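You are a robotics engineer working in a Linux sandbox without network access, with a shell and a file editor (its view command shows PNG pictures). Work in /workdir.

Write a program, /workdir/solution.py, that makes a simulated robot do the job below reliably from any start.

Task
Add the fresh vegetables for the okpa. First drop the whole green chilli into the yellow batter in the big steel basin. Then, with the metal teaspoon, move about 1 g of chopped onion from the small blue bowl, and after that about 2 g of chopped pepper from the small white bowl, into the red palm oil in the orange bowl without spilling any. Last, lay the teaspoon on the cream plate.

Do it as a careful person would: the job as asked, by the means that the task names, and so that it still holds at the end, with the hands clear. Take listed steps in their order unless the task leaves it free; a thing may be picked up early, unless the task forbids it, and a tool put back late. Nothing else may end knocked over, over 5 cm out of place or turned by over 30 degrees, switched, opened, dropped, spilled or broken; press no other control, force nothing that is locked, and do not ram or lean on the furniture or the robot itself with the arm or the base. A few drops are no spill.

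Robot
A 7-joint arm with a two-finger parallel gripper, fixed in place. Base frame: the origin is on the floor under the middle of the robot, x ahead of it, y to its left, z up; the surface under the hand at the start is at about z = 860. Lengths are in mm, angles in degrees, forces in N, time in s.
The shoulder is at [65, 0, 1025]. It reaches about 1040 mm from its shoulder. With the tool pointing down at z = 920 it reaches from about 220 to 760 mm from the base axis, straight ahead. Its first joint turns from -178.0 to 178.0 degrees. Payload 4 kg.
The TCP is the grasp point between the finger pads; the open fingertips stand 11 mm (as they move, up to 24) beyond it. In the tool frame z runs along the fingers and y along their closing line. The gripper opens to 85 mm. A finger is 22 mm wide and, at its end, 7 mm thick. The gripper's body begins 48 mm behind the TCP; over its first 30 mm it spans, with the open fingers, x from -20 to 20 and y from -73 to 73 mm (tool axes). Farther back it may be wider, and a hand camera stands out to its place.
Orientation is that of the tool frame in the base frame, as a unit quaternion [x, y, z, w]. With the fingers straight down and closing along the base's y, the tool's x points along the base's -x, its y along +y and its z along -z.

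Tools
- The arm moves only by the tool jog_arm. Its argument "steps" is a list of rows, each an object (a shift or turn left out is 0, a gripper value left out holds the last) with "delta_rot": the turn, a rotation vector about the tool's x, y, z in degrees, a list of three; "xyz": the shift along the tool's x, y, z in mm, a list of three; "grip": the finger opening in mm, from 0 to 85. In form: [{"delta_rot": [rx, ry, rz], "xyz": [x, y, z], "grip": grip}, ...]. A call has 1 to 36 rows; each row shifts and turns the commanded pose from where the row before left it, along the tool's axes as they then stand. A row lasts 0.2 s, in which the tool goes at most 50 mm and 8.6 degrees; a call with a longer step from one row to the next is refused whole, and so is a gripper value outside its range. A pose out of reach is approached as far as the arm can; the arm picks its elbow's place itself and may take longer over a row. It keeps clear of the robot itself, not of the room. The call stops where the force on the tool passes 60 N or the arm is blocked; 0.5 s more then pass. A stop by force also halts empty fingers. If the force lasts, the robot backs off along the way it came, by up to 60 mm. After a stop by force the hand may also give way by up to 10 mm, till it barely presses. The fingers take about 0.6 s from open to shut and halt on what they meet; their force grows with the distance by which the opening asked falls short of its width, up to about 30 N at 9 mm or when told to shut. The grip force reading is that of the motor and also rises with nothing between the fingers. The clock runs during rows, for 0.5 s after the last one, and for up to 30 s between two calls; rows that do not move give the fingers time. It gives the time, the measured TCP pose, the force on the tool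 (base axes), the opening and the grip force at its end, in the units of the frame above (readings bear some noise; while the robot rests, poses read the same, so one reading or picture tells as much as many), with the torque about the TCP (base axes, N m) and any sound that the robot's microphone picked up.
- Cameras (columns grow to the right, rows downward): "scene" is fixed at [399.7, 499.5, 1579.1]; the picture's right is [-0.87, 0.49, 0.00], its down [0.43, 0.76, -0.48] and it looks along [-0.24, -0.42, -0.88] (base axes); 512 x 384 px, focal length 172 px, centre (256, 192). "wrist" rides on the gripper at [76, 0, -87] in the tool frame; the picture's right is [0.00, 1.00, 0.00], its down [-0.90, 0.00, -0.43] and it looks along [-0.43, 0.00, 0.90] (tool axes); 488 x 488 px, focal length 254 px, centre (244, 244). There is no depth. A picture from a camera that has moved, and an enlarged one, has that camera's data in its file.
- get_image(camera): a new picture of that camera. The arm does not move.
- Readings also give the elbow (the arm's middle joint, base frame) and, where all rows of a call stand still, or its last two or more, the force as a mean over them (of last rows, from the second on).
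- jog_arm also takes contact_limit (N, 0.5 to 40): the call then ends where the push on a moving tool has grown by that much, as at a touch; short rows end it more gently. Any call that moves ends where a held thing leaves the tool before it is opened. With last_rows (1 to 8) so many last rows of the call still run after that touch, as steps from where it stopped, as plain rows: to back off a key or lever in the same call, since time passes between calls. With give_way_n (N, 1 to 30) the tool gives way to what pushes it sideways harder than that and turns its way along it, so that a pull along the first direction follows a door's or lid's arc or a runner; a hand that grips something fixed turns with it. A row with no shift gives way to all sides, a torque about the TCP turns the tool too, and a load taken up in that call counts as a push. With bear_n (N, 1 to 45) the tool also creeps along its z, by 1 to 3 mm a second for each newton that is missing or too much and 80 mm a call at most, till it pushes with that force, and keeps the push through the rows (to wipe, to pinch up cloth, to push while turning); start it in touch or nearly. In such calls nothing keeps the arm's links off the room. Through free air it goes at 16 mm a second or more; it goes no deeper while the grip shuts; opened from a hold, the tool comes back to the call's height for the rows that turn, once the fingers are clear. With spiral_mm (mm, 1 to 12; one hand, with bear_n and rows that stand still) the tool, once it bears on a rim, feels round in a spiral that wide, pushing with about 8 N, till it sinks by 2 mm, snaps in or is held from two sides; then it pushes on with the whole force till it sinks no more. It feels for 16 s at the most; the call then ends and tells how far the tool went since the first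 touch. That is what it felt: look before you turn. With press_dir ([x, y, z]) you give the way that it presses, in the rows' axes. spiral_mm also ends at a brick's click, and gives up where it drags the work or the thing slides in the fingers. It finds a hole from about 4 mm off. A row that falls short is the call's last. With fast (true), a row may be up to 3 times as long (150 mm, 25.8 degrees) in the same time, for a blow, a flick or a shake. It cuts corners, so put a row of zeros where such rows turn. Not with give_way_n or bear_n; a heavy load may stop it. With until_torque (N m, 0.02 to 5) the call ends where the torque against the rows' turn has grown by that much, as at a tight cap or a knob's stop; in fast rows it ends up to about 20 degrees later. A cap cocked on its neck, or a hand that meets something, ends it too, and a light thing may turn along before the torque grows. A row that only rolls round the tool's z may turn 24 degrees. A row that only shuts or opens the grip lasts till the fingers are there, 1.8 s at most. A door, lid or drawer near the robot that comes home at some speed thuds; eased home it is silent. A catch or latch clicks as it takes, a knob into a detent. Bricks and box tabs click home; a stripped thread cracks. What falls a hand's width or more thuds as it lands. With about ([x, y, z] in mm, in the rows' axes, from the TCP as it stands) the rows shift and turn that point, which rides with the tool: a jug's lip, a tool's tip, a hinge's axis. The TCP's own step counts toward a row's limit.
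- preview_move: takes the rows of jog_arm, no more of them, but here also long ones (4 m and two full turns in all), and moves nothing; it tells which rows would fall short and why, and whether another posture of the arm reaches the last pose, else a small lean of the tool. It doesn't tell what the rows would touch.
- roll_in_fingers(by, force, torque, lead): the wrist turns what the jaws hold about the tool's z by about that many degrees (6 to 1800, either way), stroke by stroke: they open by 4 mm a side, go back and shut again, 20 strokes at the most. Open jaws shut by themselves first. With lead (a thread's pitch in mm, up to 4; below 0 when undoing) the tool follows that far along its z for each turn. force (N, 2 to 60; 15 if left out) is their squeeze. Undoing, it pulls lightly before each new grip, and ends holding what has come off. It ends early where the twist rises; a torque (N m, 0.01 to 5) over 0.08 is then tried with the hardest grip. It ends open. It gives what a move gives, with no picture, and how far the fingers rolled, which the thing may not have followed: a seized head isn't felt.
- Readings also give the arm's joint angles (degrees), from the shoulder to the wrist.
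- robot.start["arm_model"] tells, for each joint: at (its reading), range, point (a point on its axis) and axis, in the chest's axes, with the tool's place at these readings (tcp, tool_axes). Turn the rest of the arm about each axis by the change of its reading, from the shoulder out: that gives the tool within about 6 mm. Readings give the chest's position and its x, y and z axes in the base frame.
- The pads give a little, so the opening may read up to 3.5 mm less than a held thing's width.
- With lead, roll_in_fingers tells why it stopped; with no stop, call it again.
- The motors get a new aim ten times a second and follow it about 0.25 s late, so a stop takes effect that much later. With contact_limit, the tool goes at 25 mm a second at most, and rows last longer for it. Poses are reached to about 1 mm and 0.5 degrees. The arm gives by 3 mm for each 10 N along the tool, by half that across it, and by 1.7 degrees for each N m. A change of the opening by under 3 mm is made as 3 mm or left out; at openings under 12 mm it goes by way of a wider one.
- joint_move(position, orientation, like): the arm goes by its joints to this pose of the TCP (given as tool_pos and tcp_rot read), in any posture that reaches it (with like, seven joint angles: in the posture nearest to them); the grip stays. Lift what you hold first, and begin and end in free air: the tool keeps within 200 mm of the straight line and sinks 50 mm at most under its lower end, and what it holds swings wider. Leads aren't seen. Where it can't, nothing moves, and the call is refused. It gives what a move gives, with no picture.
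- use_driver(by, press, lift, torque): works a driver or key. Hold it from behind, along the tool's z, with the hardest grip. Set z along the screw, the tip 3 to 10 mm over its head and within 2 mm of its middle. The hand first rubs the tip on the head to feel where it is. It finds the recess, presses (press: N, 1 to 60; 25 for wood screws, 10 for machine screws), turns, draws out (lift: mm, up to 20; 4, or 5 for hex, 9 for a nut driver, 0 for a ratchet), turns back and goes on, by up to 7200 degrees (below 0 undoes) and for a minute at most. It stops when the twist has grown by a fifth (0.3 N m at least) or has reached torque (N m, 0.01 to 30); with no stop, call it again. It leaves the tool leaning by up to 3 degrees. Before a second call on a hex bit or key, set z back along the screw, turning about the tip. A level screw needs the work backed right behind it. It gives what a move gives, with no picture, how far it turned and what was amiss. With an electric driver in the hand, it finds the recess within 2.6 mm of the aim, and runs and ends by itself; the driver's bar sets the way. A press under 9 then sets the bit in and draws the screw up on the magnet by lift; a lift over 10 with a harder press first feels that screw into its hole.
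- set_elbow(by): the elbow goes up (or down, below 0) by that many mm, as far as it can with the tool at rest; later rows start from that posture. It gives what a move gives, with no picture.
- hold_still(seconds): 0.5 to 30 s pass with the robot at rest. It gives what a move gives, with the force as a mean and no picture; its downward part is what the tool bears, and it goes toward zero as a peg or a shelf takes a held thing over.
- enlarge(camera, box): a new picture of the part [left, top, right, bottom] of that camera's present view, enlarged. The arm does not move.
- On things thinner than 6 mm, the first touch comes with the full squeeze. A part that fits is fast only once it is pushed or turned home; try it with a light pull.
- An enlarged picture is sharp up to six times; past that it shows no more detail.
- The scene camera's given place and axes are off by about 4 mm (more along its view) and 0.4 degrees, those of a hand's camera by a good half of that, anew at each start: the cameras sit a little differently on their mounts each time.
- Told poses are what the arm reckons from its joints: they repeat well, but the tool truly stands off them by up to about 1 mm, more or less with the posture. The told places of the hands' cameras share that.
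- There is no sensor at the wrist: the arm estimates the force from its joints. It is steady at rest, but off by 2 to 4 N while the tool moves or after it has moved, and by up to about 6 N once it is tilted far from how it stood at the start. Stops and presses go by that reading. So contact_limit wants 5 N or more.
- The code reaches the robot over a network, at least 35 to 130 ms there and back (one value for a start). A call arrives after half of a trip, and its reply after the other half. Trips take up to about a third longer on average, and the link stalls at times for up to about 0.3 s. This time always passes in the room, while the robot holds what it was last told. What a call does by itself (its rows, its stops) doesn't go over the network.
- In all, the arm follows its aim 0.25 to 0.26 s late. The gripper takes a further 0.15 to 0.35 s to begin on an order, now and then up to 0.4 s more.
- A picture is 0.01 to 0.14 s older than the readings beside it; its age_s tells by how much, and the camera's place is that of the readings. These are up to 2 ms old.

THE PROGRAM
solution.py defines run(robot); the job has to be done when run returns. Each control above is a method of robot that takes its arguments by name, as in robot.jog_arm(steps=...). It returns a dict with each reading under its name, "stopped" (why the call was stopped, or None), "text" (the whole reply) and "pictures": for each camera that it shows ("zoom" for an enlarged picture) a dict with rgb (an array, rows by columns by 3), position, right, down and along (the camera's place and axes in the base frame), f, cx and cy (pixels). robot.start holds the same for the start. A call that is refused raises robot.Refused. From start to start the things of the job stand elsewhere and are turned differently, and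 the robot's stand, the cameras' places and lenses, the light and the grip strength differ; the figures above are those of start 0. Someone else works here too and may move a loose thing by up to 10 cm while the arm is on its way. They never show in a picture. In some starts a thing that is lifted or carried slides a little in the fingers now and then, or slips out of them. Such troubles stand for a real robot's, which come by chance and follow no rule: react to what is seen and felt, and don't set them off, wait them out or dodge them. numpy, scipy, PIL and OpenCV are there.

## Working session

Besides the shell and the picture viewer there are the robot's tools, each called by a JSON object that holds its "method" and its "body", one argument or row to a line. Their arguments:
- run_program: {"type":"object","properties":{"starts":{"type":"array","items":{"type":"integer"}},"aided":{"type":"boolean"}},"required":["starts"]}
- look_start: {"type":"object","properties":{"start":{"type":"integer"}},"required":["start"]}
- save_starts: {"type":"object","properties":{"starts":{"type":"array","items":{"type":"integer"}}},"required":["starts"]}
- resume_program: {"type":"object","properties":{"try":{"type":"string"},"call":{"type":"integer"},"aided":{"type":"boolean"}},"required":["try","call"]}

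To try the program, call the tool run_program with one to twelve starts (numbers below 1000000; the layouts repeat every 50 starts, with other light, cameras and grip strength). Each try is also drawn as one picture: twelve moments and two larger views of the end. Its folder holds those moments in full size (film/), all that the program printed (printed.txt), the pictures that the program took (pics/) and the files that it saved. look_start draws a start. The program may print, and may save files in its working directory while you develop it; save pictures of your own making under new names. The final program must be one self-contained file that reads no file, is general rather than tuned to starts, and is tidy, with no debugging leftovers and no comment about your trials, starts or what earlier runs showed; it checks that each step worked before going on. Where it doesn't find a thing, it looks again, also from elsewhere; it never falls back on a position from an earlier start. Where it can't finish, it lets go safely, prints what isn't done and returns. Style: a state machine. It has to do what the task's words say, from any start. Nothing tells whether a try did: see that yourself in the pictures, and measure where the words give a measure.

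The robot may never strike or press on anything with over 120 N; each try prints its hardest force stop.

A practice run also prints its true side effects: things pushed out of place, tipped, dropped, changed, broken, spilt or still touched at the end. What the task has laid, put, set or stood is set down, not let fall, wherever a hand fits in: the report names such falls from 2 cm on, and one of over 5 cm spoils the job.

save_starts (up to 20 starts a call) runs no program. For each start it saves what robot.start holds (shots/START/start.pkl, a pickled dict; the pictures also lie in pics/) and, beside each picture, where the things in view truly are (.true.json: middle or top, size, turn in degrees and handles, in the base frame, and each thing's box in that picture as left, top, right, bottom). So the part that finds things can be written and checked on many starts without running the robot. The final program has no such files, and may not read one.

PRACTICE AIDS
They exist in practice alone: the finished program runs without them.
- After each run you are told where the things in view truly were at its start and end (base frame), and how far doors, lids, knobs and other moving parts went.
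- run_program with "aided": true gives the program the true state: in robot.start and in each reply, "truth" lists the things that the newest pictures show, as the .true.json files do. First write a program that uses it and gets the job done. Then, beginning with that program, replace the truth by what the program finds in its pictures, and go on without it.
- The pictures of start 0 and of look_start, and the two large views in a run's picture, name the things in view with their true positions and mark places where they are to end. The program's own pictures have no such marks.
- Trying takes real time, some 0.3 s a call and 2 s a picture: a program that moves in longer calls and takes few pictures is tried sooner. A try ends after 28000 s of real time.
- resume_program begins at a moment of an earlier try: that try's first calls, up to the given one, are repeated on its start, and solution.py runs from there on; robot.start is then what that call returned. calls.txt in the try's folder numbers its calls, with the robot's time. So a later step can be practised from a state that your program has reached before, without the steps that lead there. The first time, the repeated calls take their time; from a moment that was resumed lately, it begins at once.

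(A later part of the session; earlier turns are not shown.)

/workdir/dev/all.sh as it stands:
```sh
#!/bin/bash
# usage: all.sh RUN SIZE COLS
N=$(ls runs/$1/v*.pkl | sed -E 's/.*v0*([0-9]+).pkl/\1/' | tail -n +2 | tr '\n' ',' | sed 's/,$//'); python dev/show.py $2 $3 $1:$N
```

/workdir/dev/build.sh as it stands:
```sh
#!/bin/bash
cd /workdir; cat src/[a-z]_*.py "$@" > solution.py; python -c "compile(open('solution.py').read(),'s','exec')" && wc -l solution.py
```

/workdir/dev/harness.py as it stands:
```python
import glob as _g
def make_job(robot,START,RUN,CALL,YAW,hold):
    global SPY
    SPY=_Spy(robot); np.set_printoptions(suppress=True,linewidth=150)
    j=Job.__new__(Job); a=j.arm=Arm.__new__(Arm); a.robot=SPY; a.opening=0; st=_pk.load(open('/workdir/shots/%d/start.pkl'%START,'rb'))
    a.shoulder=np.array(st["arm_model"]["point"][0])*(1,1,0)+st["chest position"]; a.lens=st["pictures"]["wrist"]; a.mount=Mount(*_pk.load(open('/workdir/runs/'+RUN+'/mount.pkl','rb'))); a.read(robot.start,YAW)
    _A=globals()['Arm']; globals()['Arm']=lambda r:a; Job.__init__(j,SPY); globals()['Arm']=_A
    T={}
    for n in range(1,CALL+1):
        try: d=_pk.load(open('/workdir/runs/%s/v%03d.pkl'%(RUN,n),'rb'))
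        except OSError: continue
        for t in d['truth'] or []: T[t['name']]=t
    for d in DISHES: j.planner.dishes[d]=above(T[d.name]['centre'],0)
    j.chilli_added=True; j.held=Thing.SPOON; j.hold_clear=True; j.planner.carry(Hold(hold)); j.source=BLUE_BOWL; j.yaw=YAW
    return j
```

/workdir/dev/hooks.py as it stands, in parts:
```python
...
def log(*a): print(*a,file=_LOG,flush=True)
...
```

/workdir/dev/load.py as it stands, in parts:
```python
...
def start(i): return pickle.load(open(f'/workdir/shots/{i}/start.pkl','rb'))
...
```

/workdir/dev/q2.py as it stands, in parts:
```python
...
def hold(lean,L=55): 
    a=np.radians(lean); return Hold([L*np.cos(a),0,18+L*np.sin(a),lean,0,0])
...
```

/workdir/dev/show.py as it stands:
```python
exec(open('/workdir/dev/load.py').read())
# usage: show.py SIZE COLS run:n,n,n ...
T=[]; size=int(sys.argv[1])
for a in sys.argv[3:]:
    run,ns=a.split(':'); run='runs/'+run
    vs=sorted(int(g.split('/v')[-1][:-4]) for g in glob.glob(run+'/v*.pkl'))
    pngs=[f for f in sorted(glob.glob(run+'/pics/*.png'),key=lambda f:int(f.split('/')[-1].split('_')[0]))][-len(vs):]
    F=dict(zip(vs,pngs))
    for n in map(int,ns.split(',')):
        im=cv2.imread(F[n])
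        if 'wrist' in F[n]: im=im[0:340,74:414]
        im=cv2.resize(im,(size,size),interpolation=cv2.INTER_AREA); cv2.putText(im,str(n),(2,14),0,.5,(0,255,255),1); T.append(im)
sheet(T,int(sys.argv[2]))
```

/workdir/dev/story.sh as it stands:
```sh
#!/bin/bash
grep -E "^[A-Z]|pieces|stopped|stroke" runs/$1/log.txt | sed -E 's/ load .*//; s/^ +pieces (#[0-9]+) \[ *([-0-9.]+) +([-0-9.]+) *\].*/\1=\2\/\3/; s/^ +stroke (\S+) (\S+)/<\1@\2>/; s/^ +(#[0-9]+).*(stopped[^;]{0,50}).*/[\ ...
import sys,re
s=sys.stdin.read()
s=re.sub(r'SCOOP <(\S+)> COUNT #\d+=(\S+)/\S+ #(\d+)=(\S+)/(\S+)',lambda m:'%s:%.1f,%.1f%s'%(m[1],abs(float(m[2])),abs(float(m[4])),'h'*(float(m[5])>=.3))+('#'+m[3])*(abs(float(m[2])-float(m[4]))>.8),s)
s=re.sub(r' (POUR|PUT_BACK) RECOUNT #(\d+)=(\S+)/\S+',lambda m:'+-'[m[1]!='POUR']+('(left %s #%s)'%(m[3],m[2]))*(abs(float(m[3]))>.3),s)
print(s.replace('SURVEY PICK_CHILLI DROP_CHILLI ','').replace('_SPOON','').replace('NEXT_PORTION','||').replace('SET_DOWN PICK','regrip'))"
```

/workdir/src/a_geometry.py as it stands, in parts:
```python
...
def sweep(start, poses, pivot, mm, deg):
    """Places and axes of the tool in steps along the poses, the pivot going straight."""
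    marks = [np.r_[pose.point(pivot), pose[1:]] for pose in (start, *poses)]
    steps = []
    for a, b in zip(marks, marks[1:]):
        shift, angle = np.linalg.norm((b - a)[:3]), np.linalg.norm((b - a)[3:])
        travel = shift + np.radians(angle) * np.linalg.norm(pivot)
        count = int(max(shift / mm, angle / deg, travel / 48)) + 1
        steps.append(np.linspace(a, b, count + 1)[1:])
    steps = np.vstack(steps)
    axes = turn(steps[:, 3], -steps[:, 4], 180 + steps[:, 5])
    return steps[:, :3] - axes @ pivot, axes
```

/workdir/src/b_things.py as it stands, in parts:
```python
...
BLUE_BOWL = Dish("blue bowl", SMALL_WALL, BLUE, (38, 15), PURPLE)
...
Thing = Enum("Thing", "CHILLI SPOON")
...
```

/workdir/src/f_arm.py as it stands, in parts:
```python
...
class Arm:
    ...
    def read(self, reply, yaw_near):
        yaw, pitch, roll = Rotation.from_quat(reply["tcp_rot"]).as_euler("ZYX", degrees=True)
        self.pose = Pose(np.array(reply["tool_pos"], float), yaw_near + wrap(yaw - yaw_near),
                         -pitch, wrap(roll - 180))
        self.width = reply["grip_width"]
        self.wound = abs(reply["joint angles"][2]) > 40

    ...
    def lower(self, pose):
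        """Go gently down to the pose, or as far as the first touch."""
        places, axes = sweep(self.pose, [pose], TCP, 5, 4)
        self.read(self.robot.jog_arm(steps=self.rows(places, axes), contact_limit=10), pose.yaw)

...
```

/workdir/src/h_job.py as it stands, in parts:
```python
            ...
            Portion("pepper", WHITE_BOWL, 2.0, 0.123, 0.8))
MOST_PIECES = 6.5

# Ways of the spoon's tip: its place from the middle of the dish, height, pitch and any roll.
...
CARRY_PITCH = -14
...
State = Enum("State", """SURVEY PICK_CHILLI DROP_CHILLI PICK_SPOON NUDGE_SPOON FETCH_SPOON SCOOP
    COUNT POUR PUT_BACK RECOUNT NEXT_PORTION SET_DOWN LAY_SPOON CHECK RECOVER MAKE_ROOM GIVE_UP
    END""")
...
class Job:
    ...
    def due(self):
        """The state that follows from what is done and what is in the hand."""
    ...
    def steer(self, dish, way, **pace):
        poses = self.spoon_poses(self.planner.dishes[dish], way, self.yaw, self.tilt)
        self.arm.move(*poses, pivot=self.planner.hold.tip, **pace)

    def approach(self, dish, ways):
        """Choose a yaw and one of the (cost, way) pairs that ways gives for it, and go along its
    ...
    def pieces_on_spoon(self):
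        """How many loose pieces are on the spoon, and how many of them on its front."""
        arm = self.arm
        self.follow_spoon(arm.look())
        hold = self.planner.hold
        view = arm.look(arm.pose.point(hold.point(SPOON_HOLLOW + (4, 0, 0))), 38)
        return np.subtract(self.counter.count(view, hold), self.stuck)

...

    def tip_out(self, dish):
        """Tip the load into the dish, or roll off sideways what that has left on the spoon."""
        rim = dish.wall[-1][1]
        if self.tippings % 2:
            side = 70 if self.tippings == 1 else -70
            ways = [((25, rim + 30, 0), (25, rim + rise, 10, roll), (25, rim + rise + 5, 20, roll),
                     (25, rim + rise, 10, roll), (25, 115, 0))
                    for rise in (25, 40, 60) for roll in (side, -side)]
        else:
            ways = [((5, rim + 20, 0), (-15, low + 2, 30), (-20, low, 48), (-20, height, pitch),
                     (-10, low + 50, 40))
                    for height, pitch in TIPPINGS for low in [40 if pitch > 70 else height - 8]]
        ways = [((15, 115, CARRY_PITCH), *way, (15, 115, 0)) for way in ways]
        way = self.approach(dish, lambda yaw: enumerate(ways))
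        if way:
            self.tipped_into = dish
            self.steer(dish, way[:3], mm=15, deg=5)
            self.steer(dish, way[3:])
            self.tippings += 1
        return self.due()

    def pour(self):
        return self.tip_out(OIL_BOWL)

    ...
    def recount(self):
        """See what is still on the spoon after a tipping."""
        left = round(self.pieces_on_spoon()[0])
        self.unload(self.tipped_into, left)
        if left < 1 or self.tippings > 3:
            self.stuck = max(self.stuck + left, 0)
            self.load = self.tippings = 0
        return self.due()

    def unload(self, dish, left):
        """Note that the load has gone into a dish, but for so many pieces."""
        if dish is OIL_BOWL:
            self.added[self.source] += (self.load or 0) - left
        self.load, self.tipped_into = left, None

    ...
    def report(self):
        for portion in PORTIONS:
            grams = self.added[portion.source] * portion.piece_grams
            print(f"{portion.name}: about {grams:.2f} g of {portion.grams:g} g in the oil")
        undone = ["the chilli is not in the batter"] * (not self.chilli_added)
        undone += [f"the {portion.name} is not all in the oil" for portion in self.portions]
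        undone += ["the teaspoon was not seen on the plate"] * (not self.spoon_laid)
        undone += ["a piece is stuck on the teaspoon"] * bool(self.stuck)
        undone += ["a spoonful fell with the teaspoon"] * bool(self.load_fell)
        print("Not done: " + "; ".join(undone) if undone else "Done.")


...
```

View /workdir/dev/m.png

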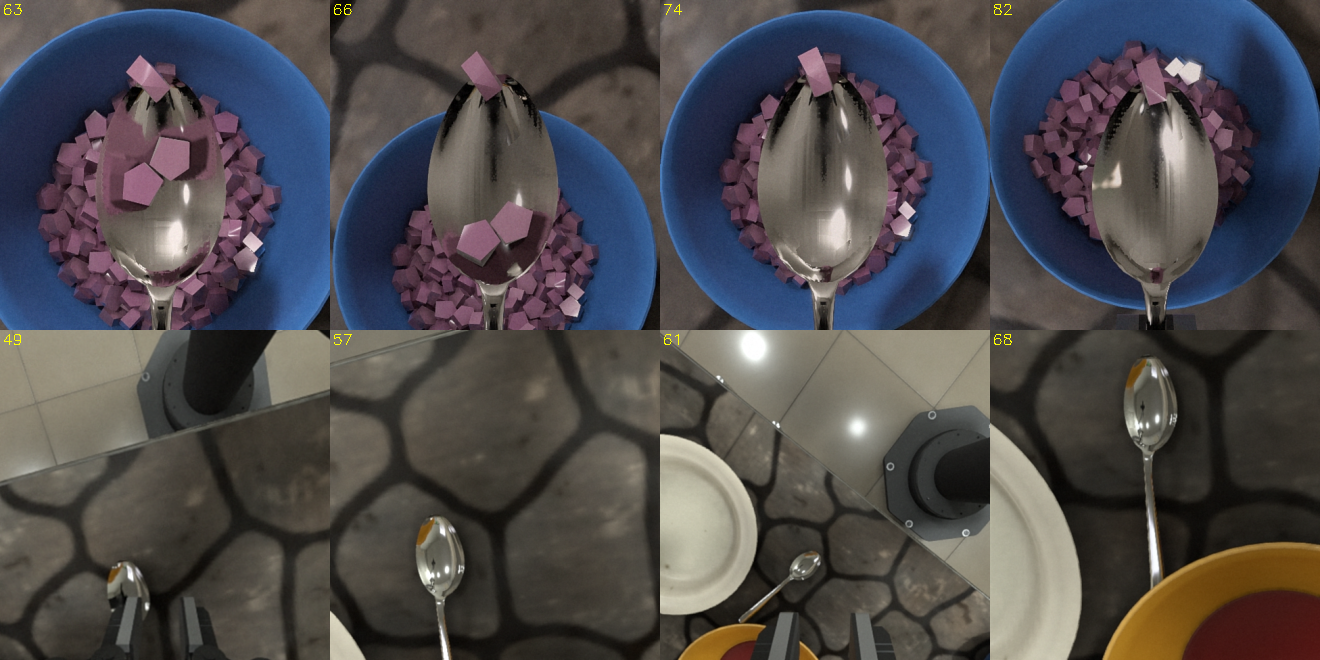

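```bash
cd /workdir; L=$(grep -n -m1 "#106 picture" runs/103_start64/log.txt | cut -d: -f1); sed -n "$((L)),$((L+135))p" runs/103_start64/log.txt | grep -v "picture\|rim" | cut -c1-140 | awk '/fit_hold/{if($2==p)next;p=$2}1' | head -90;  dev/story.sh 103_start64 | cut -c1-900
```

```text
    fit_hold #106 [54  0 30 13  1 -1] q0.67 depth 18 | err [0 1 0] pitch -0/3
  #107 t162.8 rows 7 [198 574 956] 3 -31 0 F [1 2 1] w 6.7 j [ 61  56  -7 -62]  
    stroke 24 4
  #108 t166.4 rows 15 [166 572 962] 3 25 0 F [1 0 0] w 6.7 j [101  40  16 -91]  
COUNT load None []
    fit_hold #109 [50  0 32 16  0  0] q0.65 depth 18 | err [1 0 0] pitch -10/11
    pieces #110 [2.25 1.07] [50.0, -0.42, 32.25, 15.71, 0.48, -0.02]
  #111 t169.6 rows 10 [165 572 985] 4 29 0 F [1 0 0] w 6.7 j [104  40  19 -92]  
    fit_hold #112 [50  0 32 16  0  1] q0.66 depth 19 | err [ 0 -1  0] pitch -14/14
    pieces #113 [3.04 0.89] [50.0, -0.4, 32.49, 15.8, 0.45, 1.04]
PUT_BACK load 3 []
  #115 t171.5 rows 2 [160 583 975] -6 29 0 F [0 0 1] w 6.7 j [104  46  21 -99]  
  #116 t172.9 rows 4 [152 584 949] -6 15 0 F [0 0 2] w 6.7 j [ 96  44  15 -93]  
    fit_hold #117 [50  0 32 16  0  1] q0.63 depth 18 | err [ 0  0 -1] pitch 0/3
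  #118 t177.3 rows 16 [207 578 992] -6 -60 0 F [0 3 1] w 6.7 j [ 49  66 -14 -67]  
  #119 t180.1 rows 11 [161 584 994] -6 16 0 F [0 1 2] w 6.7 j [ 94  42  12 -92]  
RECOUNT load 3 []
    fit_hold #120 [50  0 32 16  0  2] q0.56 depth 18 | err [0 0 0] pitch -0/3
    pieces #121 [1.42 1.22] [50.17, -0.38, 32.48, 15.91, 0.44, 2.32]
PUT_BACK load 1 []
  #123 t183.6 rows 3 [162 595 975] -15 29 0 F [1 1 1] w 6.7 j [ 101   52   19 -104]  
  #124 t184.8 rows 3 [173 591 959] -16 15 0 F [ 0 -1  1] w 6.3 j [  93   47   14 -100]  
    fit_hold #125 [47  0 33 18  0  2] q0.55 depth 18 | err [ 0 -1 -1] pitch 2/3
  #126 t194.4 rows 21 [174 550 939] -16 7 69 F [0 1 3] w 6.3 j [136  79  89  12]  
  #127 t198.1 rows 10 [166 593 994] -16 17 0 F [0 1 1] w 6.3 j [111  58  75 -77]  
RECOUNT load 1 []
    fit_hold #128 [46  0 34 18  0  0] q0.65 depth 19 | err [0 0 0] pitch 0/3
    pieces #129 [0.24 0.24] [46.36, -0.41, 34.4, 17.92, 0.36, 0.25]
  #130 t200.8 rows 8 [ 130  394 1081] -10 10 0 F [0 1 0] w 6.3 j [141  36  96 -58]  
SCOOP load 0 []
  #132 t203.4 rows 8 [162 595 991] -15 17 0 F [1 1 0] w 6.3 j [112  60  79 -76]  
  #133 t204.6 rows 3 [161 596 955] -16 18 0 F [1 0 1] w 6.3 j [114  62  78 -76]  
    fit_hold #134 [46  0 34 18  0  2] q0.65 depth 19 | err [0 0 0] pitch -0/3
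  #135 t207.0 rows 7 [201 583 955] -16 -27 0 F [0 1 2] w 6.3 j [ 85  55  58 -56]  
    stroke 21 -16
  #136 t210.6 rows 15 [173 592 964] -16 30 0 F [0 0 0] w 6.3 j [117  67  84 -78]  
COUNT load None []
    fit_hold #137 [43  0 34 19  1  2] q0.62 depth 19 | err [ 1  0 -1] pitch -12/12
    pieces #138 [2.99 2.23] [43.27, -0.48, 33.99, 18.8, 0.5, 2.12]
  #139 t213.8 rows 10 [172 591 987] -15 32 0 F [1 0 0] w 6.3 j [117  66  84 -78]  
    fit_hold #140 [44  0 35 19  0  2] q0.65 depth 19 | err [0 1 0] pitch -13/14
    pieces #141 [1.74 0.71] [43.53, -0.24, 35.01, 19.41, 0.38, 2.33]
PUT_BACK load 2 []
  #143 t215.3 rows 1 [166 594 977] -16 33 0 F [1 0 1] w 6.3 j [117  67  84 -80]  
  #144 t216.7 rows 4 [159 596 950] -15 19 0 F [2 1 1] w 6.3 j [114  64  80 -75]  
    fit_hold #145 [43  0 34 19  0  1] q0.64 depth 19 | err [ 1  0 -1] pitch -0/3
  #146 t221.4 rows 17 [209 581 986] -15 -56 0 F [0 2 0] w 6.3 j [ 62  57  26 -56]  
  #147 t224.2 rows 11 [170 593 996] -16 18 0 F [ 0  1 -1] w 6.3 j [107  53  55 -85]  
RECOUNT load 2 []
    fit_hold #148 [42  0 34 19  0 -1] q0.59 depth 18 | err [2 0 0] pitch 0/3
    pieces #149 [1.52 0.85] [41.78, -0.33, 33.72, 19.04, 0.25, -0.66]
PUT_BACK load 2 []
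  #151 t227.6 rows 2 [166 594 977] -15 33 0 F [1 0 0] w 6.3 j [114  59  60 -89]  
  #152 t228.8 rows 3 [179 590 959] -16 19 0 F [1 0 0] w 6.3 j [108  54  56 -83]  
    fit_hold #153 [42  0 34 19  0  1] q0.63 depth 18 | err [0 0 0] pitch 0/3
  #154 t235.4 rows 21 [177 548 939] -15 8 70 F [1 0 2] w 6.3 j [136  81  91  11]  
  #155 t238.9 rows 10 [170 592 995] -16 19 0 F [ 2 -1  1] w 6.3 j [111  57  71 -79]  
RECOUNT load 2 []
    fit_hold #156 [41  0 34 19  0  0] q0.66 depth 19 | err [0 0 0] pitch -0/3
    pieces #157 [0.43 0.43] [41.0, -0.45, 34.35, 19.26, 0.43, -0.25]
  #158 t243.6 rows 8 [ 134  393 1080] -10 9 0 F [0 1 0] w 6.1 j [ 95  13  11 -96]  
  #159 joint_move t244.9 [ 86  13   0  86  10  82 -99] None
SET_DOWN load 0 []
  #161 t250.5 rows 24 [ 207  321 1000] 164 19 0 F [-1  2  2] w 6.1 j [ 50  14   1 122]  
  #162 t251.8 rows 4 [208 320 914] 164 19 0 F [1 2 1] w 6.1 j [ 51  21   2 128]  
    fit_hold #163 [39  0 34 20  0 -1] q0.67 depth 18 | err [ 1  1 -1] pitch 1/3
  #164 t254.1 rows 6 [205 321 889] 164 20 0 F [0 1 2] w 6.1 j [ 50  24   1 130]  
  #165 t255.5 rows 2 [206 321 889] 164 20 0 F [0 1 2] w 19.9 j [ 50  24   1 130]  
  #166 t256.9 rows 4 [205 321 920] 164 20 0 F [0 2 0] w 19.9 j [ 50  21   1 128]  
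  #167 t258.2 rows 3 [ 206  320 1010] 164 20 0 F [0 0 0] w 19.9 j [ 50  14   0 121]  
PICK_SPOON load 0 []
  #168 t259.2 rows 2 [ 206  321 1009] 164 20 0 F [0 1 0] w 19.9 j [ 50  14   0 121]  
  #170 t261.2 rows 6 [ 258  306 1170] 164 11 0 F [1 0 1] w 19.9 j [ 51  10   4 116]  
    fit_spoon r2 q0.66 err [-0.2  0.3 -7. ] tilt 5
  #173 t263.9 rows 5 [216 318 976] 164 12 0 F [1 1 0] w 19.9 j [ 55  14   2 117]  
  #174 t264.9 rows 2 [216 318 917] 164 12 0 F [0 2 0] w 19.9 j [ 54  18   1 120]  
    fit_spoon r1 q0.65 err [-0.   0.2 -7. ] tilt 5
  #176 t266.9 rows 1 [217 318 887] 164 11 0 F [1 2 2] w 19.9 j [ 54  21   0 120]  
  #177 t268.3 rows 2 [217 318 887] 164 11 0 F [1 2 1] w 6.7 j [ 54  21   0 120]  
  #178 t270.3 rows 7 [ 216  318 1007] 164 11 0 F [1 1 0] w 6.7 j [ 53  12  -1 114]  
    fit_hold #179 [52  0 32 15  0 -1] q0.66 depth 18 | err [1 0 0] pitch 4/4
SCOOP load 0 []
  #181 t273.4 rows 8 [278 525 989] 133 14 0 F [1 1 1] w 6.7 j [63 34  6 82]  
  #182 t274.6 rows 3 [277 524 955] 134 15 0 F [0 1 1] w 6.7 j [62 36  5 83]  
    fit_hold #183 [48  0 34 18  0 -1] q0.59 depth 19 | err [0 0 0] pitch 2/3
  #184 t278.8 rows 7 [245 556 954] 133 -26 0 F [0 1 0] w 6.7 j [88 57 19 59]  
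    stroke 23 134
  #185 t282.5 rows 15 [266 536 964] 133 29 0 F [-1  2  0] w 6.7 j [52 36 -4 94]  
COUNT load None []
    fit_hold #186 [49  0 34 18  0  1] q0.53 depth 18 | err [ 1  0 -1] pitch -11/13
PICK 24@164:2.1,2.5h-(left 0.58 #74)-(left 0.44 #82) regrip 24@4:2.2,3.0h-(left 1.42 #121)- 21@-16:3.0,1.7h#141-(left 1.52 #149)-(left 0.43 #157) regrip 23@134:2.2,2.5h-(left 0.4 #198) 14@154:1.0,1.7h-(left 1.54 #217)- regrip 16@-26:1.7,2.0h-(left 1.87 #264)- regrip 14@174:3.7,3.8h-(left 1.93 #314)-(left 0.33 #322) 21@24:1.3,1.7h PUT_BACK RECOVER PUT_BACK RECOVER PUT_BACK RECOVER PUT_BACK RECOVER PUT_BACK RECOVER PUT_BACK RECOVER PUT_BACK RECOVER PUT_BACK RECOVER PUT_BACK RECOVER PUT_BACK RECOVER PUT_BACK RECOVER PUT_BACK RECOVER PUT_BACK RECOVER PUT_BACK RECOVER PUT_BACK RECOVER PUT_BACK RECOVER PUT_BACK GIVE_UP RECOVER PUT_BACK RECOVER PUT_BACK RECOVER SET_DOWN RECOVER 
```

```bash
cd /workdir; python dev/show.py 220 6 103_start64:110,113,121,129,138,141,149,157,187,190,198,217,264,314,322,171; L=$(grep -n -m1 "^RECOVER" runs/103_start64/log.txt | cut -d: -f1); sed -n "$((L-12)),$((L+6))p" runs/103_start64/log.txt | cut -c1-150
```

```text
  #328 t514.6 rows 15 [177 548 964] 24 27 8 F [-1  0  2] w 6.7 j [ 92  26   4 -82]  
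COUNT load None []
  #329 picture
    fit_hold #329 [50  0 33 16  0  0] q0.67 depth 18 | err [ 0  0 -1] pitch -12/16
  #330 picture
    pieces #330 [1.31 0.58] [49.9, -0.27, 32.52, 16.06, 0.23, 0.41]
  #331 t518.8 rows 10 [174 547 984] 24 30 7 F [0 1 0] w 6.7 j [ 82  25 -14 -93]  
  #332 picture
    fit_hold #332 [50  0 33 16  0  1] q0.63 depth 19 | err [ 1  0 -1] pitch -14/18
  #333 picture
    pieces #333 [1.66 0.66] [49.91, -0.33, 32.84, 16.31, 0.36, 0.67]
PUT_BACK load 2 []
RECOVER load 2 []
  #336 t522.7 rows 4 [ 175  547 1014] 23 30 7 F [-1 -1  0] w 6.7 j [ 81  24 -15 -89]  
  #337 t523.7 rows 2 [ 174  547 1040] 24 30 7 F [-1  0  1] w 6.7 j [ 80  22 -16 -86]  
PUT_BACK load 2 []
RECOVER load 2 []
PUT_BACK load 2 []
RECOVER load 2 []
```

View /workdir/dev/m.png

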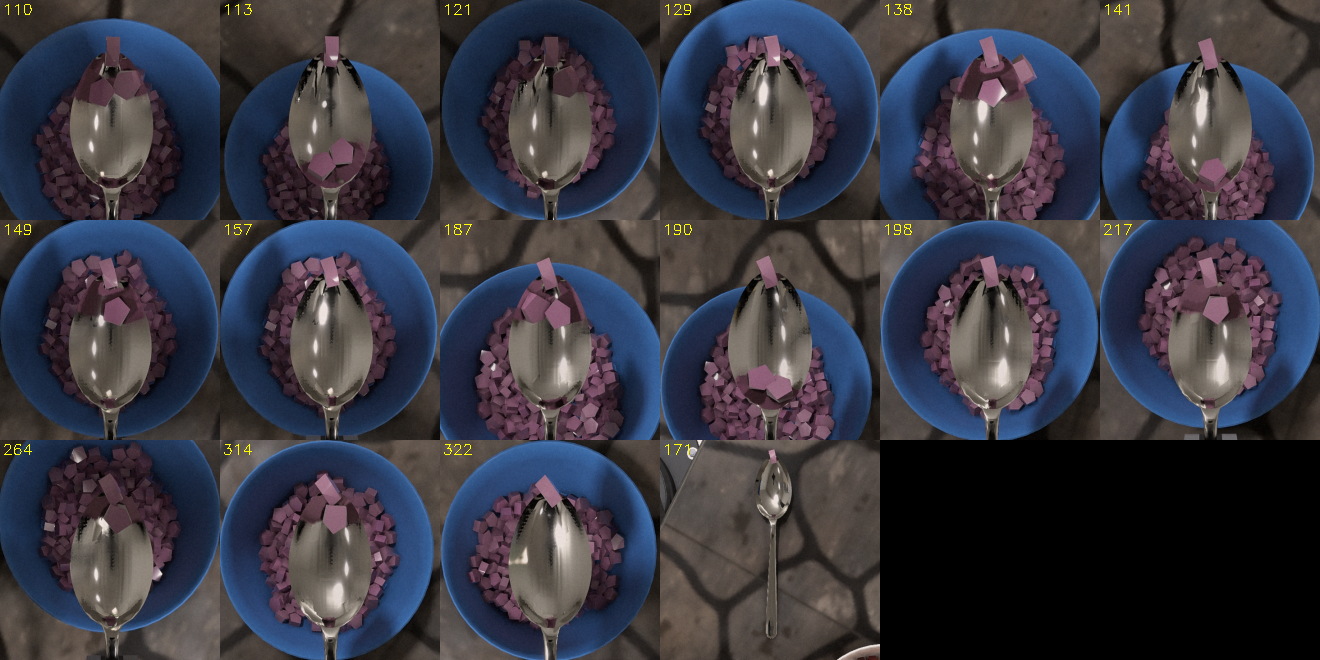

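```bash
cd /workdir; python - <<'E'
import re
p='src/a_geometry.py'; s=open(p).read()
s=s.replace('''        shift, angle = np.linalg.norm((b - a)[:3]), np.linalg.norm((b - a)[3:])
''','''        yaw, lean, roll = abs(b - a)[3:]
        shift, angle = np.linalg.norm((b - a)[:3]), np.hypot(yaw + roll, lean)
''')
open(p,'w').write(s)
E
cat > dev/res13.py <<'E'
def run(robot):
    j=make_job(robot,14,'103_start64',74,163,[42.82, 0.32, 39.24, 21.38, -0.55, -6.41])
    a=j.arm
    print(j.pieces_on_spoon())
    for h in (50,49,48,46.5):
        j.steer(BLUE_BOWL,[(-20,75,10),(-42,h+8,30)],mm=20,deg=6)
        j.steer(BLUE_BOWL,[(-46,h,30),(-58,h,30),(-58,h+10,30),(-30,80,10),(15,115,0)],mm=5,deg=6)
        print(h,j.pieces_on_spoon(),j.planner.hold.values.round())
E
dev/build.sh dev/hooks.py dev/harness.py dev/res13.py
```

```text
1728 solution.py
```

{"method": "resume_program", "body": {
  "try": "103_start64",
  "call": 74,
  "aided": true
}}

```text
start 64: the program ran to its end; ended at 157 s after 19 calls; force stops 0; side effects: teaspoon is still touched; picture: runs/104_start64/film.png
truly, at the start (base frame, mm): chilli pepper middle [384.0, 555.0, 866.0], turned -9.0 degrees; steel basin middle [594.0, 699.0, 910.0], turned 141.0 degrees; teaspoon middle [205.0, 321.0, 867.0], turned 164.0 degrees; blue bowl middle [227.0, 576.0, 884.0], turned 129.0 degrees; orange bowl middle [523.0, 255.0, 893.0], turned -45.0 degrees; white bowl middle [347.0, 369.0, 884.0], turned 33.0 degrees; cream plate middle [564.0, -56.0, 879.0], turned 45.0 degrees
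truly, at the end (base frame, mm): steel basin middle [594.0, 699.0, 910.0], turned 141.0 degrees; teaspoon middle [282.0, 560.0, 975.0], turned 163.0 degrees; blue bowl middle [227.0, 576.0, 884.0], turned 129.0 degrees; orange bowl middle [523.0, 255.0, 893.0], turned -45.0 degrees; white bowl middle [347.0, 369.0, 884.0], turned 33.0 degrees; cream plate middle [564.0, -56.0, 879.0], turned 45.0 degrees; small green bowl middle [275.0, 785.0, 878.0], turned -45.0 degrees; wrapped seasoning cube middle [205.0, 834.0, 865.0], turned -33.0 degrees; wrapped seasoning cube middle [230.0, 870.0, 865.0], turned 36.0 degrees; wrapped seasoning cube middle [198.0, 870.0, 865.0], turned 5.0 degrees; wrapped seasoning cube middle [155.0, 870.0, 865.0], turned -12.0 degrees; wooden stirring stick middle [-36.0, 643.0, 866.0], turned -45.0 degrees; ladle middle [254.0, 962.0, 904.0], turned -37.0 degrees; okpa tin middle [84.0, 898.0, 891.0], turned -45.0 degrees; chilli pepper middle [404.0, 955.0, 866.0], turned -23.0 degrees
truly, parts that move: second counter drawer slides from 0 (shut) to 475 (open) mm: 0 at the start, 0 to 0 on the way, 0 at the end
[0.47698491 0.47291212]
50 [0.7877116  0.78505971] [43.  0. 38. 21. -0. -5.]
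49 [0.73787777 0.73300502] [37. -0. 36. 22.  0. -0.]
48 [0.69240971 0.69079742] [37. -0. 35. 22.  0. -0.]
46.5 [0.00442304 0.00026053] [36. -0. 35. 21. -0.  1.]
```

```bash
cd /workdir; dev/all.sh 104_start64 240 5
```

```text
(no output)
```

View /workdir/dev/m.png

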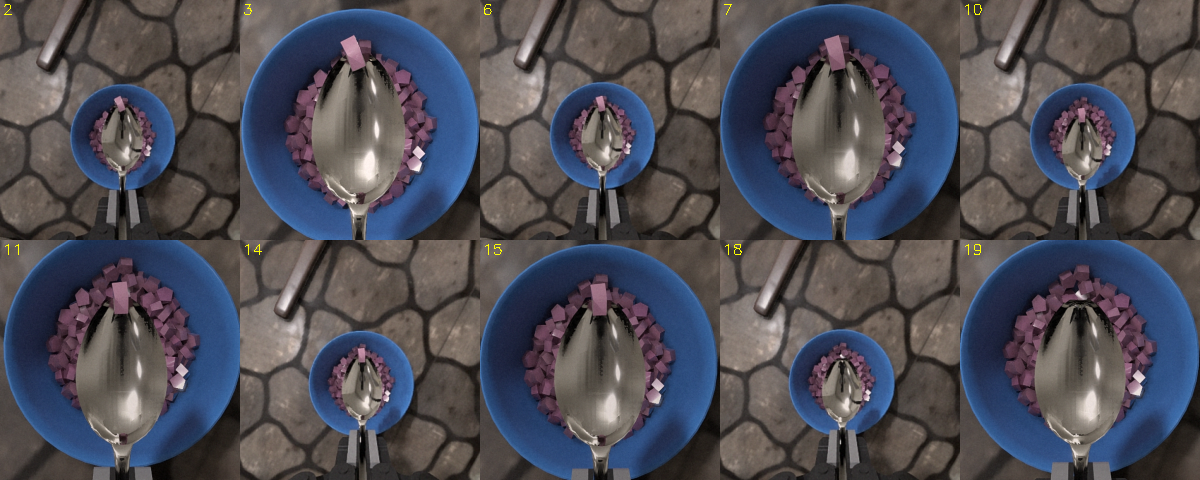

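```bash
cd /workdir; for r in runs/099_* runs/100_* runs/103_*; do [ $r = runs/103_start64 ] && continue; grep -E "^[A-Z]|pieces" $r/log.txt | grep -A1 "^RECOUNT" | grep pieces | sed -E "s/.*pieces (#[0-9]+) \[ *([-0-9.]+).*/\2 $(basename $r) \1/"; done | sort -rn | head -14 | tr '\n' ';'; echo; for r in runs/099_* runs/100_* runs/103_*; do grep -c "^RECOUNT" $r/log.txt; done | paste -sd+ | bc; for s in 62 65 66 68 69 70; do dev/story.sh 103_start$s; done
```

```text
0.03 100_start54 #348;0.02 103_start70 #259;0.02 103_start65 #123;0.02 100_start56 #194;0.02 100_start53 #330;0.01 103_start70 #85;0.01 103_start70 #357;0.01 103_start70 #221;0.01 103_start70 #180;0.01 103_start69 #93;0.01 103_start69 #74;0.01 103_start69 #275;0.01 103_start69 #256;0.01 103_start69 #237;
PICK 24@154:1.0,1.1+ 24@-36:1.0,1.0+ 23@4:3.1,2.8+ 22@-16:1.0,0.9+ 25@144:0.9,1.0+ || 24@-30:0.0,0.0 23@0:4.2,4.0h- 23@100:2.1,2.0+ 14@-20:2.6,2.9+ 14@100:1.0,1.0+ 23@160:1.0,1.1+ 6@-30:5.1,5.2+ 10@0:2.6,2.0+ 25@-70:3.0,3.1+ || LAY CHECK 
PICK 24@175:2.1,2.0+ 24@-25:0.0,0.0 23@14:4.2,4.2+ 27@134:2.0,2.0- 25@155:0.0,0.0 25@-5:1.0,1.1+ || 24@-57:3.1,3.0+ 23@-18:1.9,1.9+ 23@22:2.7,2.9+ 23@83:3.9,3.9h- 23@123:3.1,3.0+ 23@163:2.0,2.0+ 18@-37:2.8,3.2+ || LAY CHECK 
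PICK RECOVER PICK NUDGE PICK NUDGE PICK NUDGE PICK 24@-46:0.9,1.1+ 23@-6:3.0,3.0+ 23@24:1.8,2.0h- 24@104:0.0,0.0 24@144:1.9,2.0+ 27@184:0.8,0.7h- 25@164:1.0,1.0+ || 24@-47:2.0,2.0+ 23@-17:1.0,1.1+ 24@123:0.0,0.0 23@153:3.0,3.1+ 14@-37:2.9,3.0+ 14@133:1.0,1.0+ 10@-17:2.0,2.1+ 10@153:1.1,1.0+ 6@-47:2.0,2.0+ 19@123:1.0,1.0+ || LAY CHECK 
PICK [#52 stopped in row 4: the held thing left the tool] RECOVER FETCH PICK 24@10:2.0,2.5+ 23@-50:2.9,3.0+ 24@-20:1.9,2.0 POUR+ || regrip 24@-4:2.0,1.9+ 23@-44:5.2,5.1+ regrip [#215 stopped in row 5: the held thing left the tool] RECOVER FETCH PICK RECOVER PICK NUDGE PICK NUDGE PICK NUDGE PICK NUDGE PICK 23@96:3.0,3.1+ 23@136:4.2,4.2+ 23@156:3.0,2.7+ || LAY CHECK 
PICK 24@-28:1.0,1.0+ 23@2:2.0,2.1+ 24@142:0.9,1.0+ 23@172:2.0,2.0+ 24@-18:1.0,1.0+ || 24@-56:0.0,0.0 23@-16:1.0,1.1+ 23@-86:3.2,3.0+ 23@24:2.0,2.0+ 23@64:4.2,4.2+ 23@104:4.6,3.9+ 23@124:1.9,1.9+ || LAY CHECK 
PICK 24@163:0.0,0.0 23@123:1.0,1.0+ 24@-37:1.9,2.0+ 23@3:0.9,0.9+ 18@-17:1.9,2.0h- 16@13:2.0,1.9+ 26@103:0.9,1.0+ || regrip 24@-66:1.0,1.0+ 23@-26:2.1,2.0+ 23@14:6.0,4.5#251- 23@64:3.3,3.1+ 23@94:3.9,4.0+ regrip 18@-46:1.1,1.1+ 18@-6:2.0,2.0+ 14@84:1.9,2.0+ 23@24:0.0,0.0 21@64:2.1,1.9+ || LAY LAY CHECK bash: bc: command not found
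```

```bash
cd /workdir; python - <<'E'
p='src/h_job.py'; s=open(p).read()
a=s.index("    def tip_out(self, dish):"); b=s.index("    def pour(self):")
s=s[:a]+'''    def emptyings(self, dish):
        """Ways to empty the spoon into a dish, the best first. It is tipped; what then stays on
        it is by turns rolled off sideways and wiped off on the rim."""
        radius, rim = dish.wall[-1]
        if not self.tippings:
            return [((5, rim + 20, 0), (-15, low + 2, 30), (-20, low, 48), (-20, height, pitch),
                     (-10, low + 50, 40))
                    for height, pitch in TIPPINGS for low in [40 if pitch > 70 else height - 8]]
        if self.tippings % 2:
            return [((25, rim + 30, 0), (25, rim + rise, 10, roll), (25, rim + rise + 5, 20, roll),
                     (25, rim + rise, 10, roll), (25, 115, 0))
                    for rise in (25, 40, 60) for roll in (70, -70)]
        low = rim - 2 - self.tippings / 2
        return [((5, rim + 20, 0), (16 - radius, rim + 6, pitch), (14 - radius, low, pitch),
                 (-radius, low, pitch), (-radius, low, pitch), (-radius, rim + 12, pitch))
                for pitch in (34, 42)]

    def tip_out(self, dish):
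        ways = [((15, 115, CARRY_PITCH), *way, (15, 115, 0)) for way in self.emptyings(dish)]
        way = self.approach(dish, lambda yaw: enumerate(ways))
        if way:
            self.tipped_into = dish
            self.steer(dish, way[:3], mm=15, deg=5)
            self.steer(dish, way[3:])
            self.tippings += 1
        return self.due()

'''+s[b:]
s=s.replace('''        left = round(self.pieces_on_spoon()[0])
        self.unload(self.tipped_into, left)
        if left < 1 or self.tippings > 3:
            self.stuck = max(self.stuck + left, 0)
''','''        seen, _ = self.pieces_on_spoon()
        self.unload(self.tipped_into, max(round(seen), int(seen > TRACE)))
        if not self.load or self.tippings > 6:
            self.stuck = max(self.stuck + seen, 0)
''')
s=s.replace('MOST_PIECES = 6.5\n','MOST_PIECES, TRACE = 6.5, 0.15\n')
s=s.replace('* bool(self.stuck)','* int(self.stuck > TRACE)')
open(p,'w').write(s)
E
cat > dev/res13.py <<'E'
def run(robot):
    t=robot.start['t']; n,h,y=min([(abs(t-T),n,h,y) for T,n,h,y in [(114,74,[42.82, 0.32, 39.24, 21.38, -0.55, -6.41],163),(182,121,[50.17, -0.38, 32.48, 15.91, 0.44, 2.32],-6),(200,129,[46.36, -0.41, 34.4, 17.92, 0.36, 0.25],-16),(226,149,[41.78, -0.33, 33.72, 19.04, 0.25, -0.66],-16),(520,333,[49.91, -0.33, 32.84, 16.31, 0.36, 0.67],24)]])[1:]
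    j=make_job(robot,14,'103_start64',n,y,h); j.load=1; j.tippings=2; j.homes[Thing.SPOON]=np.array([205,321,860.]),164
    st=State.PUT_BACK
    while st in (State.PUT_BACK,State.RECOUNT):
        st=getattr(j,st.name.lower())(); print(st.name,j.tippings,j.load,round(j.stuck,2),end='; ')
E
dev/build.sh dev/hooks.py dev/harness.py dev/res13.py
```

```text
1732 solution.py
```

{"method": "resume_program", "body": {
  "try": "103_start64",
  "call": 74,
  "aided": true
}}

```text
start 64: the program ran to its end; ended at 149 s after 25 calls; force stops 0; side effects: teaspoon is still touched; picture: runs/105_start64/film.png
truly, at the start (base frame, mm): chilli pepper middle [384.0, 555.0, 866.0], turned -9.0 degrees; steel basin middle [594.0, 699.0, 910.0], turned 141.0 degrees; teaspoon middle [205.0, 321.0, 867.0], turned 164.0 degrees; blue bowl middle [227.0, 576.0, 884.0], turned 129.0 degrees; orange bowl middle [523.0, 255.0, 893.0], turned -45.0 degrees; white bowl middle [347.0, 369.0, 884.0], turned 33.0 degrees; cream plate middle [564.0, -56.0, 879.0], turned 45.0 degrees
truly, at the end (base frame, mm): steel basin middle [594.0, 699.0, 910.0], turned 141.0 degrees; teaspoon middle [212.0, 522.0, 976.0], turned 74.0 degrees; blue bowl middle [227.0, 576.0, 884.0], turned 129.0 degrees; orange bowl middle [523.0, 255.0, 893.0], turned -45.0 degrees; white bowl middle [347.0, 369.0, 884.0], turned 33.0 degrees; cream plate middle [564.0, -56.0, 879.0], turned 45.0 degrees; small green bowl middle [275.0, 785.0, 878.0], turned -45.0 degrees; wooden stirring stick middle [-36.0, 643.0, 866.0], turned -45.0 degrees; wrapped seasoning cube middle [205.0, 834.0, 865.0], turned -33.0 degrees; wrapped seasoning cube middle [198.0, 870.0, 865.0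], turned 5.0 degrees; wrapped seasoning cube middle [230.0, 870.0, 865.0], turned 36.0 degrees; wrapped seasoning cube middle [155.0, 870.0, 865.0], turned -12.0 degrees; okpa tin middle [84.0, 898.0, 891.0], turned -45.0 degrees; ladle middle [254.0, 962.0, 904.0], turned -37.0 degrees
RECOUNT 3 1 0; PUT_BACK 3 1 0; RECOUNT 4 1 0; PUT_BACK 4 1 0; RECOUNT 5 1 0; SCOOP 0 0 0.0;
```

{"method": "resume_program", "body": {
  "try": "103_start64",
  "call": 121,
  "aided": true
}}

```text
start 64: the program ran to its end; ended at 204 s after 17 calls; force stops 0; side effects: teaspoon is still touched; picture: runs/106_start64/film.png
truly, at the start (base frame, mm): chilli pepper middle [384.0, 555.0, 866.0], turned -9.0 degrees; steel basin middle [594.0, 699.0, 910.0], turned 141.0 degrees; teaspoon middle [205.0, 321.0, 867.0], turned 164.0 degrees; blue bowl middle [227.0, 576.0, 884.0], turned 129.0 degrees; orange bowl middle [523.0, 255.0, 893.0], turned -45.0 degrees; white bowl middle [347.0, 369.0, 884.0], turned 33.0 degrees; cream plate middle [564.0, -56.0, 879.0], turned 45.0 degrees
truly, at the end (base frame, mm): steel basin middle [594.0, 699.0, 910.0], turned 141.0 degrees; teaspoon middle [168.0, 572.0, 975.0], turned 4.0 degrees; blue bowl middle [227.0, 576.0, 884.0], turned 129.0 degrees; orange bowl middle [523.0, 255.0, 893.0], turned -45.0 degrees; white bowl middle [347.0, 369.0, 884.0], turned 33.0 degrees; cream plate middle [564.0, -56.0, 879.0], turned 45.0 degrees; wooden stirring stick middle [-36.0, 643.0, 866.0], turned -45.0 degrees; small green bowl middle [275.0, 785.0, 878.0], turned -45.0 degrees; wrapped seasoning cube middle [205.0, 834.0, 865.0], turned -33.0 degrees; okpa tin middle [28.0, 834.0, 891.0], turned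 -45.0 degrees; wrapped seasoning cube middle [155.0, 870.0, 865.0], turned -12.0 degrees; wrapped seasoning cube middle [198.0, 870.0, 865.0], turned 5.0 degrees; wrapped seasoning cube middle [230.0, 870.0, 865.0], turned 36.0 degrees; okpa tin middle [84.0, 898.0, 891.0], turned -45.0 degrees; ladle middle [254.0, 962.0, 904.0], turned -37.0 degrees
RECOUNT 3 1 0; PUT_BACK 3 2 0; RECOUNT 4 2 0; SCOOP 0 0 0.01;
```

{"method": "resume_program", "body": {
  "try": "103_start64",
  "call": 333,
  "aided": true
}}

```text
start 64: the program crashed; ended at 524 s after 5 calls; force stops 1, the hardest at 62 N; side effects: onion bowl was pushed out of place; picture: runs/107_start64/film.png
truly, at the start (base frame, mm): chilli pepper middle [384.0, 555.0, 866.0], turned -9.0 degrees; steel basin middle [594.0, 699.0, 910.0], turned 141.0 degrees; teaspoon middle [205.0, 321.0, 867.0], turned 164.0 degrees; blue bowl middle [227.0, 576.0, 884.0], turned 129.0 degrees; orange bowl middle [523.0, 255.0, 893.0], turned -45.0 degrees; white bowl middle [347.0, 369.0, 884.0], turned 33.0 degrees; cream plate middle [564.0, -56.0, 879.0], turned 45.0 degrees
truly, at the end (base frame, mm): steel basin middle [594.0, 699.0, 910.0], turned 141.0 degrees; teaspoon middle [201.0, 317.0, 867.0], turned 165.0 degrees; blue bowl middle [277.0, 622.0, 884.0], turned 133.0 degrees; orange bowl middle [523.0, 255.0, 893.0], turned -45.0 degrees; white bowl middle [347.0, 369.0, 884.0], turned 33.0 degrees; cream plate middle [564.0, -56.0, 879.0], turned 45.0 degrees; wooden stirring stick middle [-36.0, 643.0, 866.0], turned -45.0 degrees; small green bowl middle [275.0, 785.0, 878.0], turned -45.0 degrees; wrapped seasoning cube middle [205.0, 834.0, 865.0], turned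 -33.0 degrees; wrapped seasoning cube middle [155.0, 870.0, 865.0], turned -12.0 degrees; wrapped seasoning cube middle [198.0, 870.0, 865.0], turned 5.0 degrees; wrapped seasoning cube middle [230.0, 870.0, 865.0], turned 36.0 degrees; okpa tin middle [84.0, 898.0, 891.0], turned -45.0 degrees; ladle middle [254.0, 962.0, 904.0], turned -37.0 degrees
Traceback (most recent call last):
  File "solution.py", line 1732, in run
    st=getattr(j,st.name.lower())(); print(st.name,j.tippings,j.load,round(j.stuck,2),end='; ')
  File "solution.py", line 1315, in put_back
    return self.tip_out(self.source)
           ~~~~~~~~~~~~^^^^^^^^^^^^^
  File "solution.py", line 1303, in tip_out
    way = self.approach(dish, lambda yaw: enumerate(ways))
  File "solution.py", line 1223, in approach
    self.follow_spoon(view)
    ~~~~~~~~~~~~~~~~~^^^^^^
  File "solution.py", line 1187, in follow_spoon
    raise Trouble("the teaspoon has left the fingers")
<run_path>.Trouble: the teaspoon has left the fingers
```

```bash
cd /workdir; cut -c1-160 runs/107_start64/log.txt; grep -n "force\|stopped" runs/107_start64/calls.txt | head -3; python dev/show.py 200 6 105_start64:$(ls runs/105_start64/v*.pkl | sed -E 's/.*v0*([0-9]+).pkl/\1/' | tail -n +2 | awk 'NR%3==0' | paste -sd,) 106_start64:$(ls runs/106_start64/v*.pkl | sed -E 's/.*v0*([0-9]+).pkl/\1/' | tail -n +2 | awk 'NR%3==0' | paste -sd,); grep -v picture runs/105_start64/log.txt | cut -c1-120
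```

```text
  #1 picture
  #3 t522.8 rows 1 [165 548 975] 23 29 0 F [0 0 2] w 0.0 j [ 84  31 -15 -95]  
  #4 t524.2 rows 4 [157 545 949] 23 16 0 F [0 0 0] w 0.0 j [ 76  34 -21 -82]  
  #5 picture
  #3 t116.1 rows 2 [290 557 979] 164 35 0 F [-1  3  2] w 6.3 j [ 39  58 -40  99]  
  #4 t117.5 rows 4 [297 556 953] 163 21 0 F [2 2 0] w 6.3 j [ 44  53 -35  96]  
  #6 t120.4 rows 9 [329 546 968] 164 -12 0 F [-1  1  0] w 6.3 j [ 61  46 -21  83]  
  #7 t122.4 rows 7 [286 558 998] 163 20 0 F [1 1 0] w 6.3 j [ 46  52 -35  94]  
  #11 t128.2 rows 12 [208 515 980] 73 35 0 F [0 0 2] w 6.3 j [80 15  7  7]  
  #12 t129.4 rows 3 [212 527 963] 73 20 0 F [ 1 -1  1] w 6.3 j [80 23  8  5]  
  #14 t136.2 rows 21 [257 524 937] 74 10 69 F [0 2 1] w 6.3 j [ 34  65 -19  46]  
  #15 t138.8 rows 10 [209 516 996] 73 19 0 F [0 1 0] w 6.3 j [82 20 11  5]  
  #19 t142.2 rows 2 [209 514 977] 73 33 0 F [-1  0  0] w 6.3 j [80 16  8  8]  
  #20 t143.6 rows 4 [207 507 951] 74 19 0 F [0 1 1] w 6.3 j [80 22  9  7]  
  #22 t146.7 rows 9 [196 472 966] 73 -14 0 F [1 0 1] w 6.3 j [79 39 11  5]  
  #23 t148.8 rows 7 [210 516 996] 74 19 0 F [-1  0  1] w 6.3 j [81 20 10  5]  
```

View /workdir/dev/m.png

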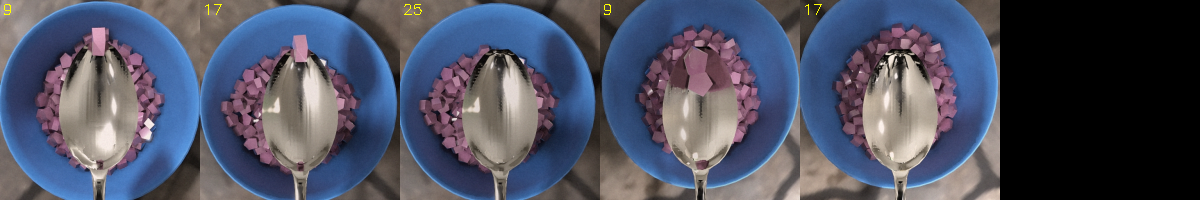

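```bash
cd /workdir; python - <<'E'
import glob,re,numpy as np
T=[];F=[]
for f in sorted(glob.glob('runs/*/log.txt')):
    L=open(f).read().split('\n'); st=''
    for i,l in enumerate(L[1:-1],1):
        if l[:1].isupper(): st=l.split()[0]
        if 'fit_spoon' in l and 'picture' in L[i-1] and 'picture' not in L[i-2] and 'fit_spoon' not in L[i+1] and 'err' in l and st in('PICK_SPOON','FETCH_SPOON'):
            m=re.search(r'q([-0-9.]+) err \[([^\]]*)\] tilt (\S+)',l)
            if not m: continue
            z=re.search(r'\[ *(-?\d+) +(-?\d+) +(\d+)\]',L[i-2])
            if not z or int(z[3])<1000: continue
            q=float(m[1]); e=np.array(m[2].split(),float); (T if np.hypot(*e[:2])<4 and e[2]>-9.5 else F).append((q,f[5:-8],e.round().tolist(),m[3]))
print(len(T),sorted(T)[:8]); print(len(F),sorted(F)[-12:])
E
```

```text
325 [(0.47, '037_start25', [0.0, -1.0, -8.0], '176'), (0.48, '037_start25', [0.0, -2.0, -8.0], '176'), (0.48, '037_start25', [0.0, -0.0, -8.0], '176'), (0.49, '037_start25', [0.0, -3.0, -8.0], '176'), (0.53, '103_start67', [3.0, -1.0, -7.0], '13'), (0.54, '103_start67', [2.0, -2.0, -7.0], '13'), (0.54, '103_start67', [2.0, -1.0, -7.0], '13'), (0.54, '103_start67', [2.0, -0.0, -7.0], '13')]
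89 [(0.42, '042_start30', [4.0, 3.0, -46.0], '30'), (0.43, '036_start26', [-2.0, 2.0, -40.0], '31'), (0.48, '037_start25', [-1.0, 6.0, -33.0], '24'), (0.48, '037_start9', [-1.0, -3.0, -51.0], '31'), (0.48, '037_start9', [0.0, -3.0, -51.0], '31'), (0.51, '029_start13', [-3.0, -1.0, -50.0], '32'), (0.58, '037_start3', [-2.0, -1.0, -41.0], '23'), (0.58, '037_start3', [-1.0, -1.0, -16.0], '5'), (0.62, '032_start20', [-1.0, -4.0, -7.0], '18'), (0.63, '032_start20', [-2.0, -4.0, -7.0], '18'), (0.64, '032_start20', [-2.0, -4.0, -7.0], '18'), (0.81, '032_start18', [4.0, -1.0, -7.0], '13')]
```

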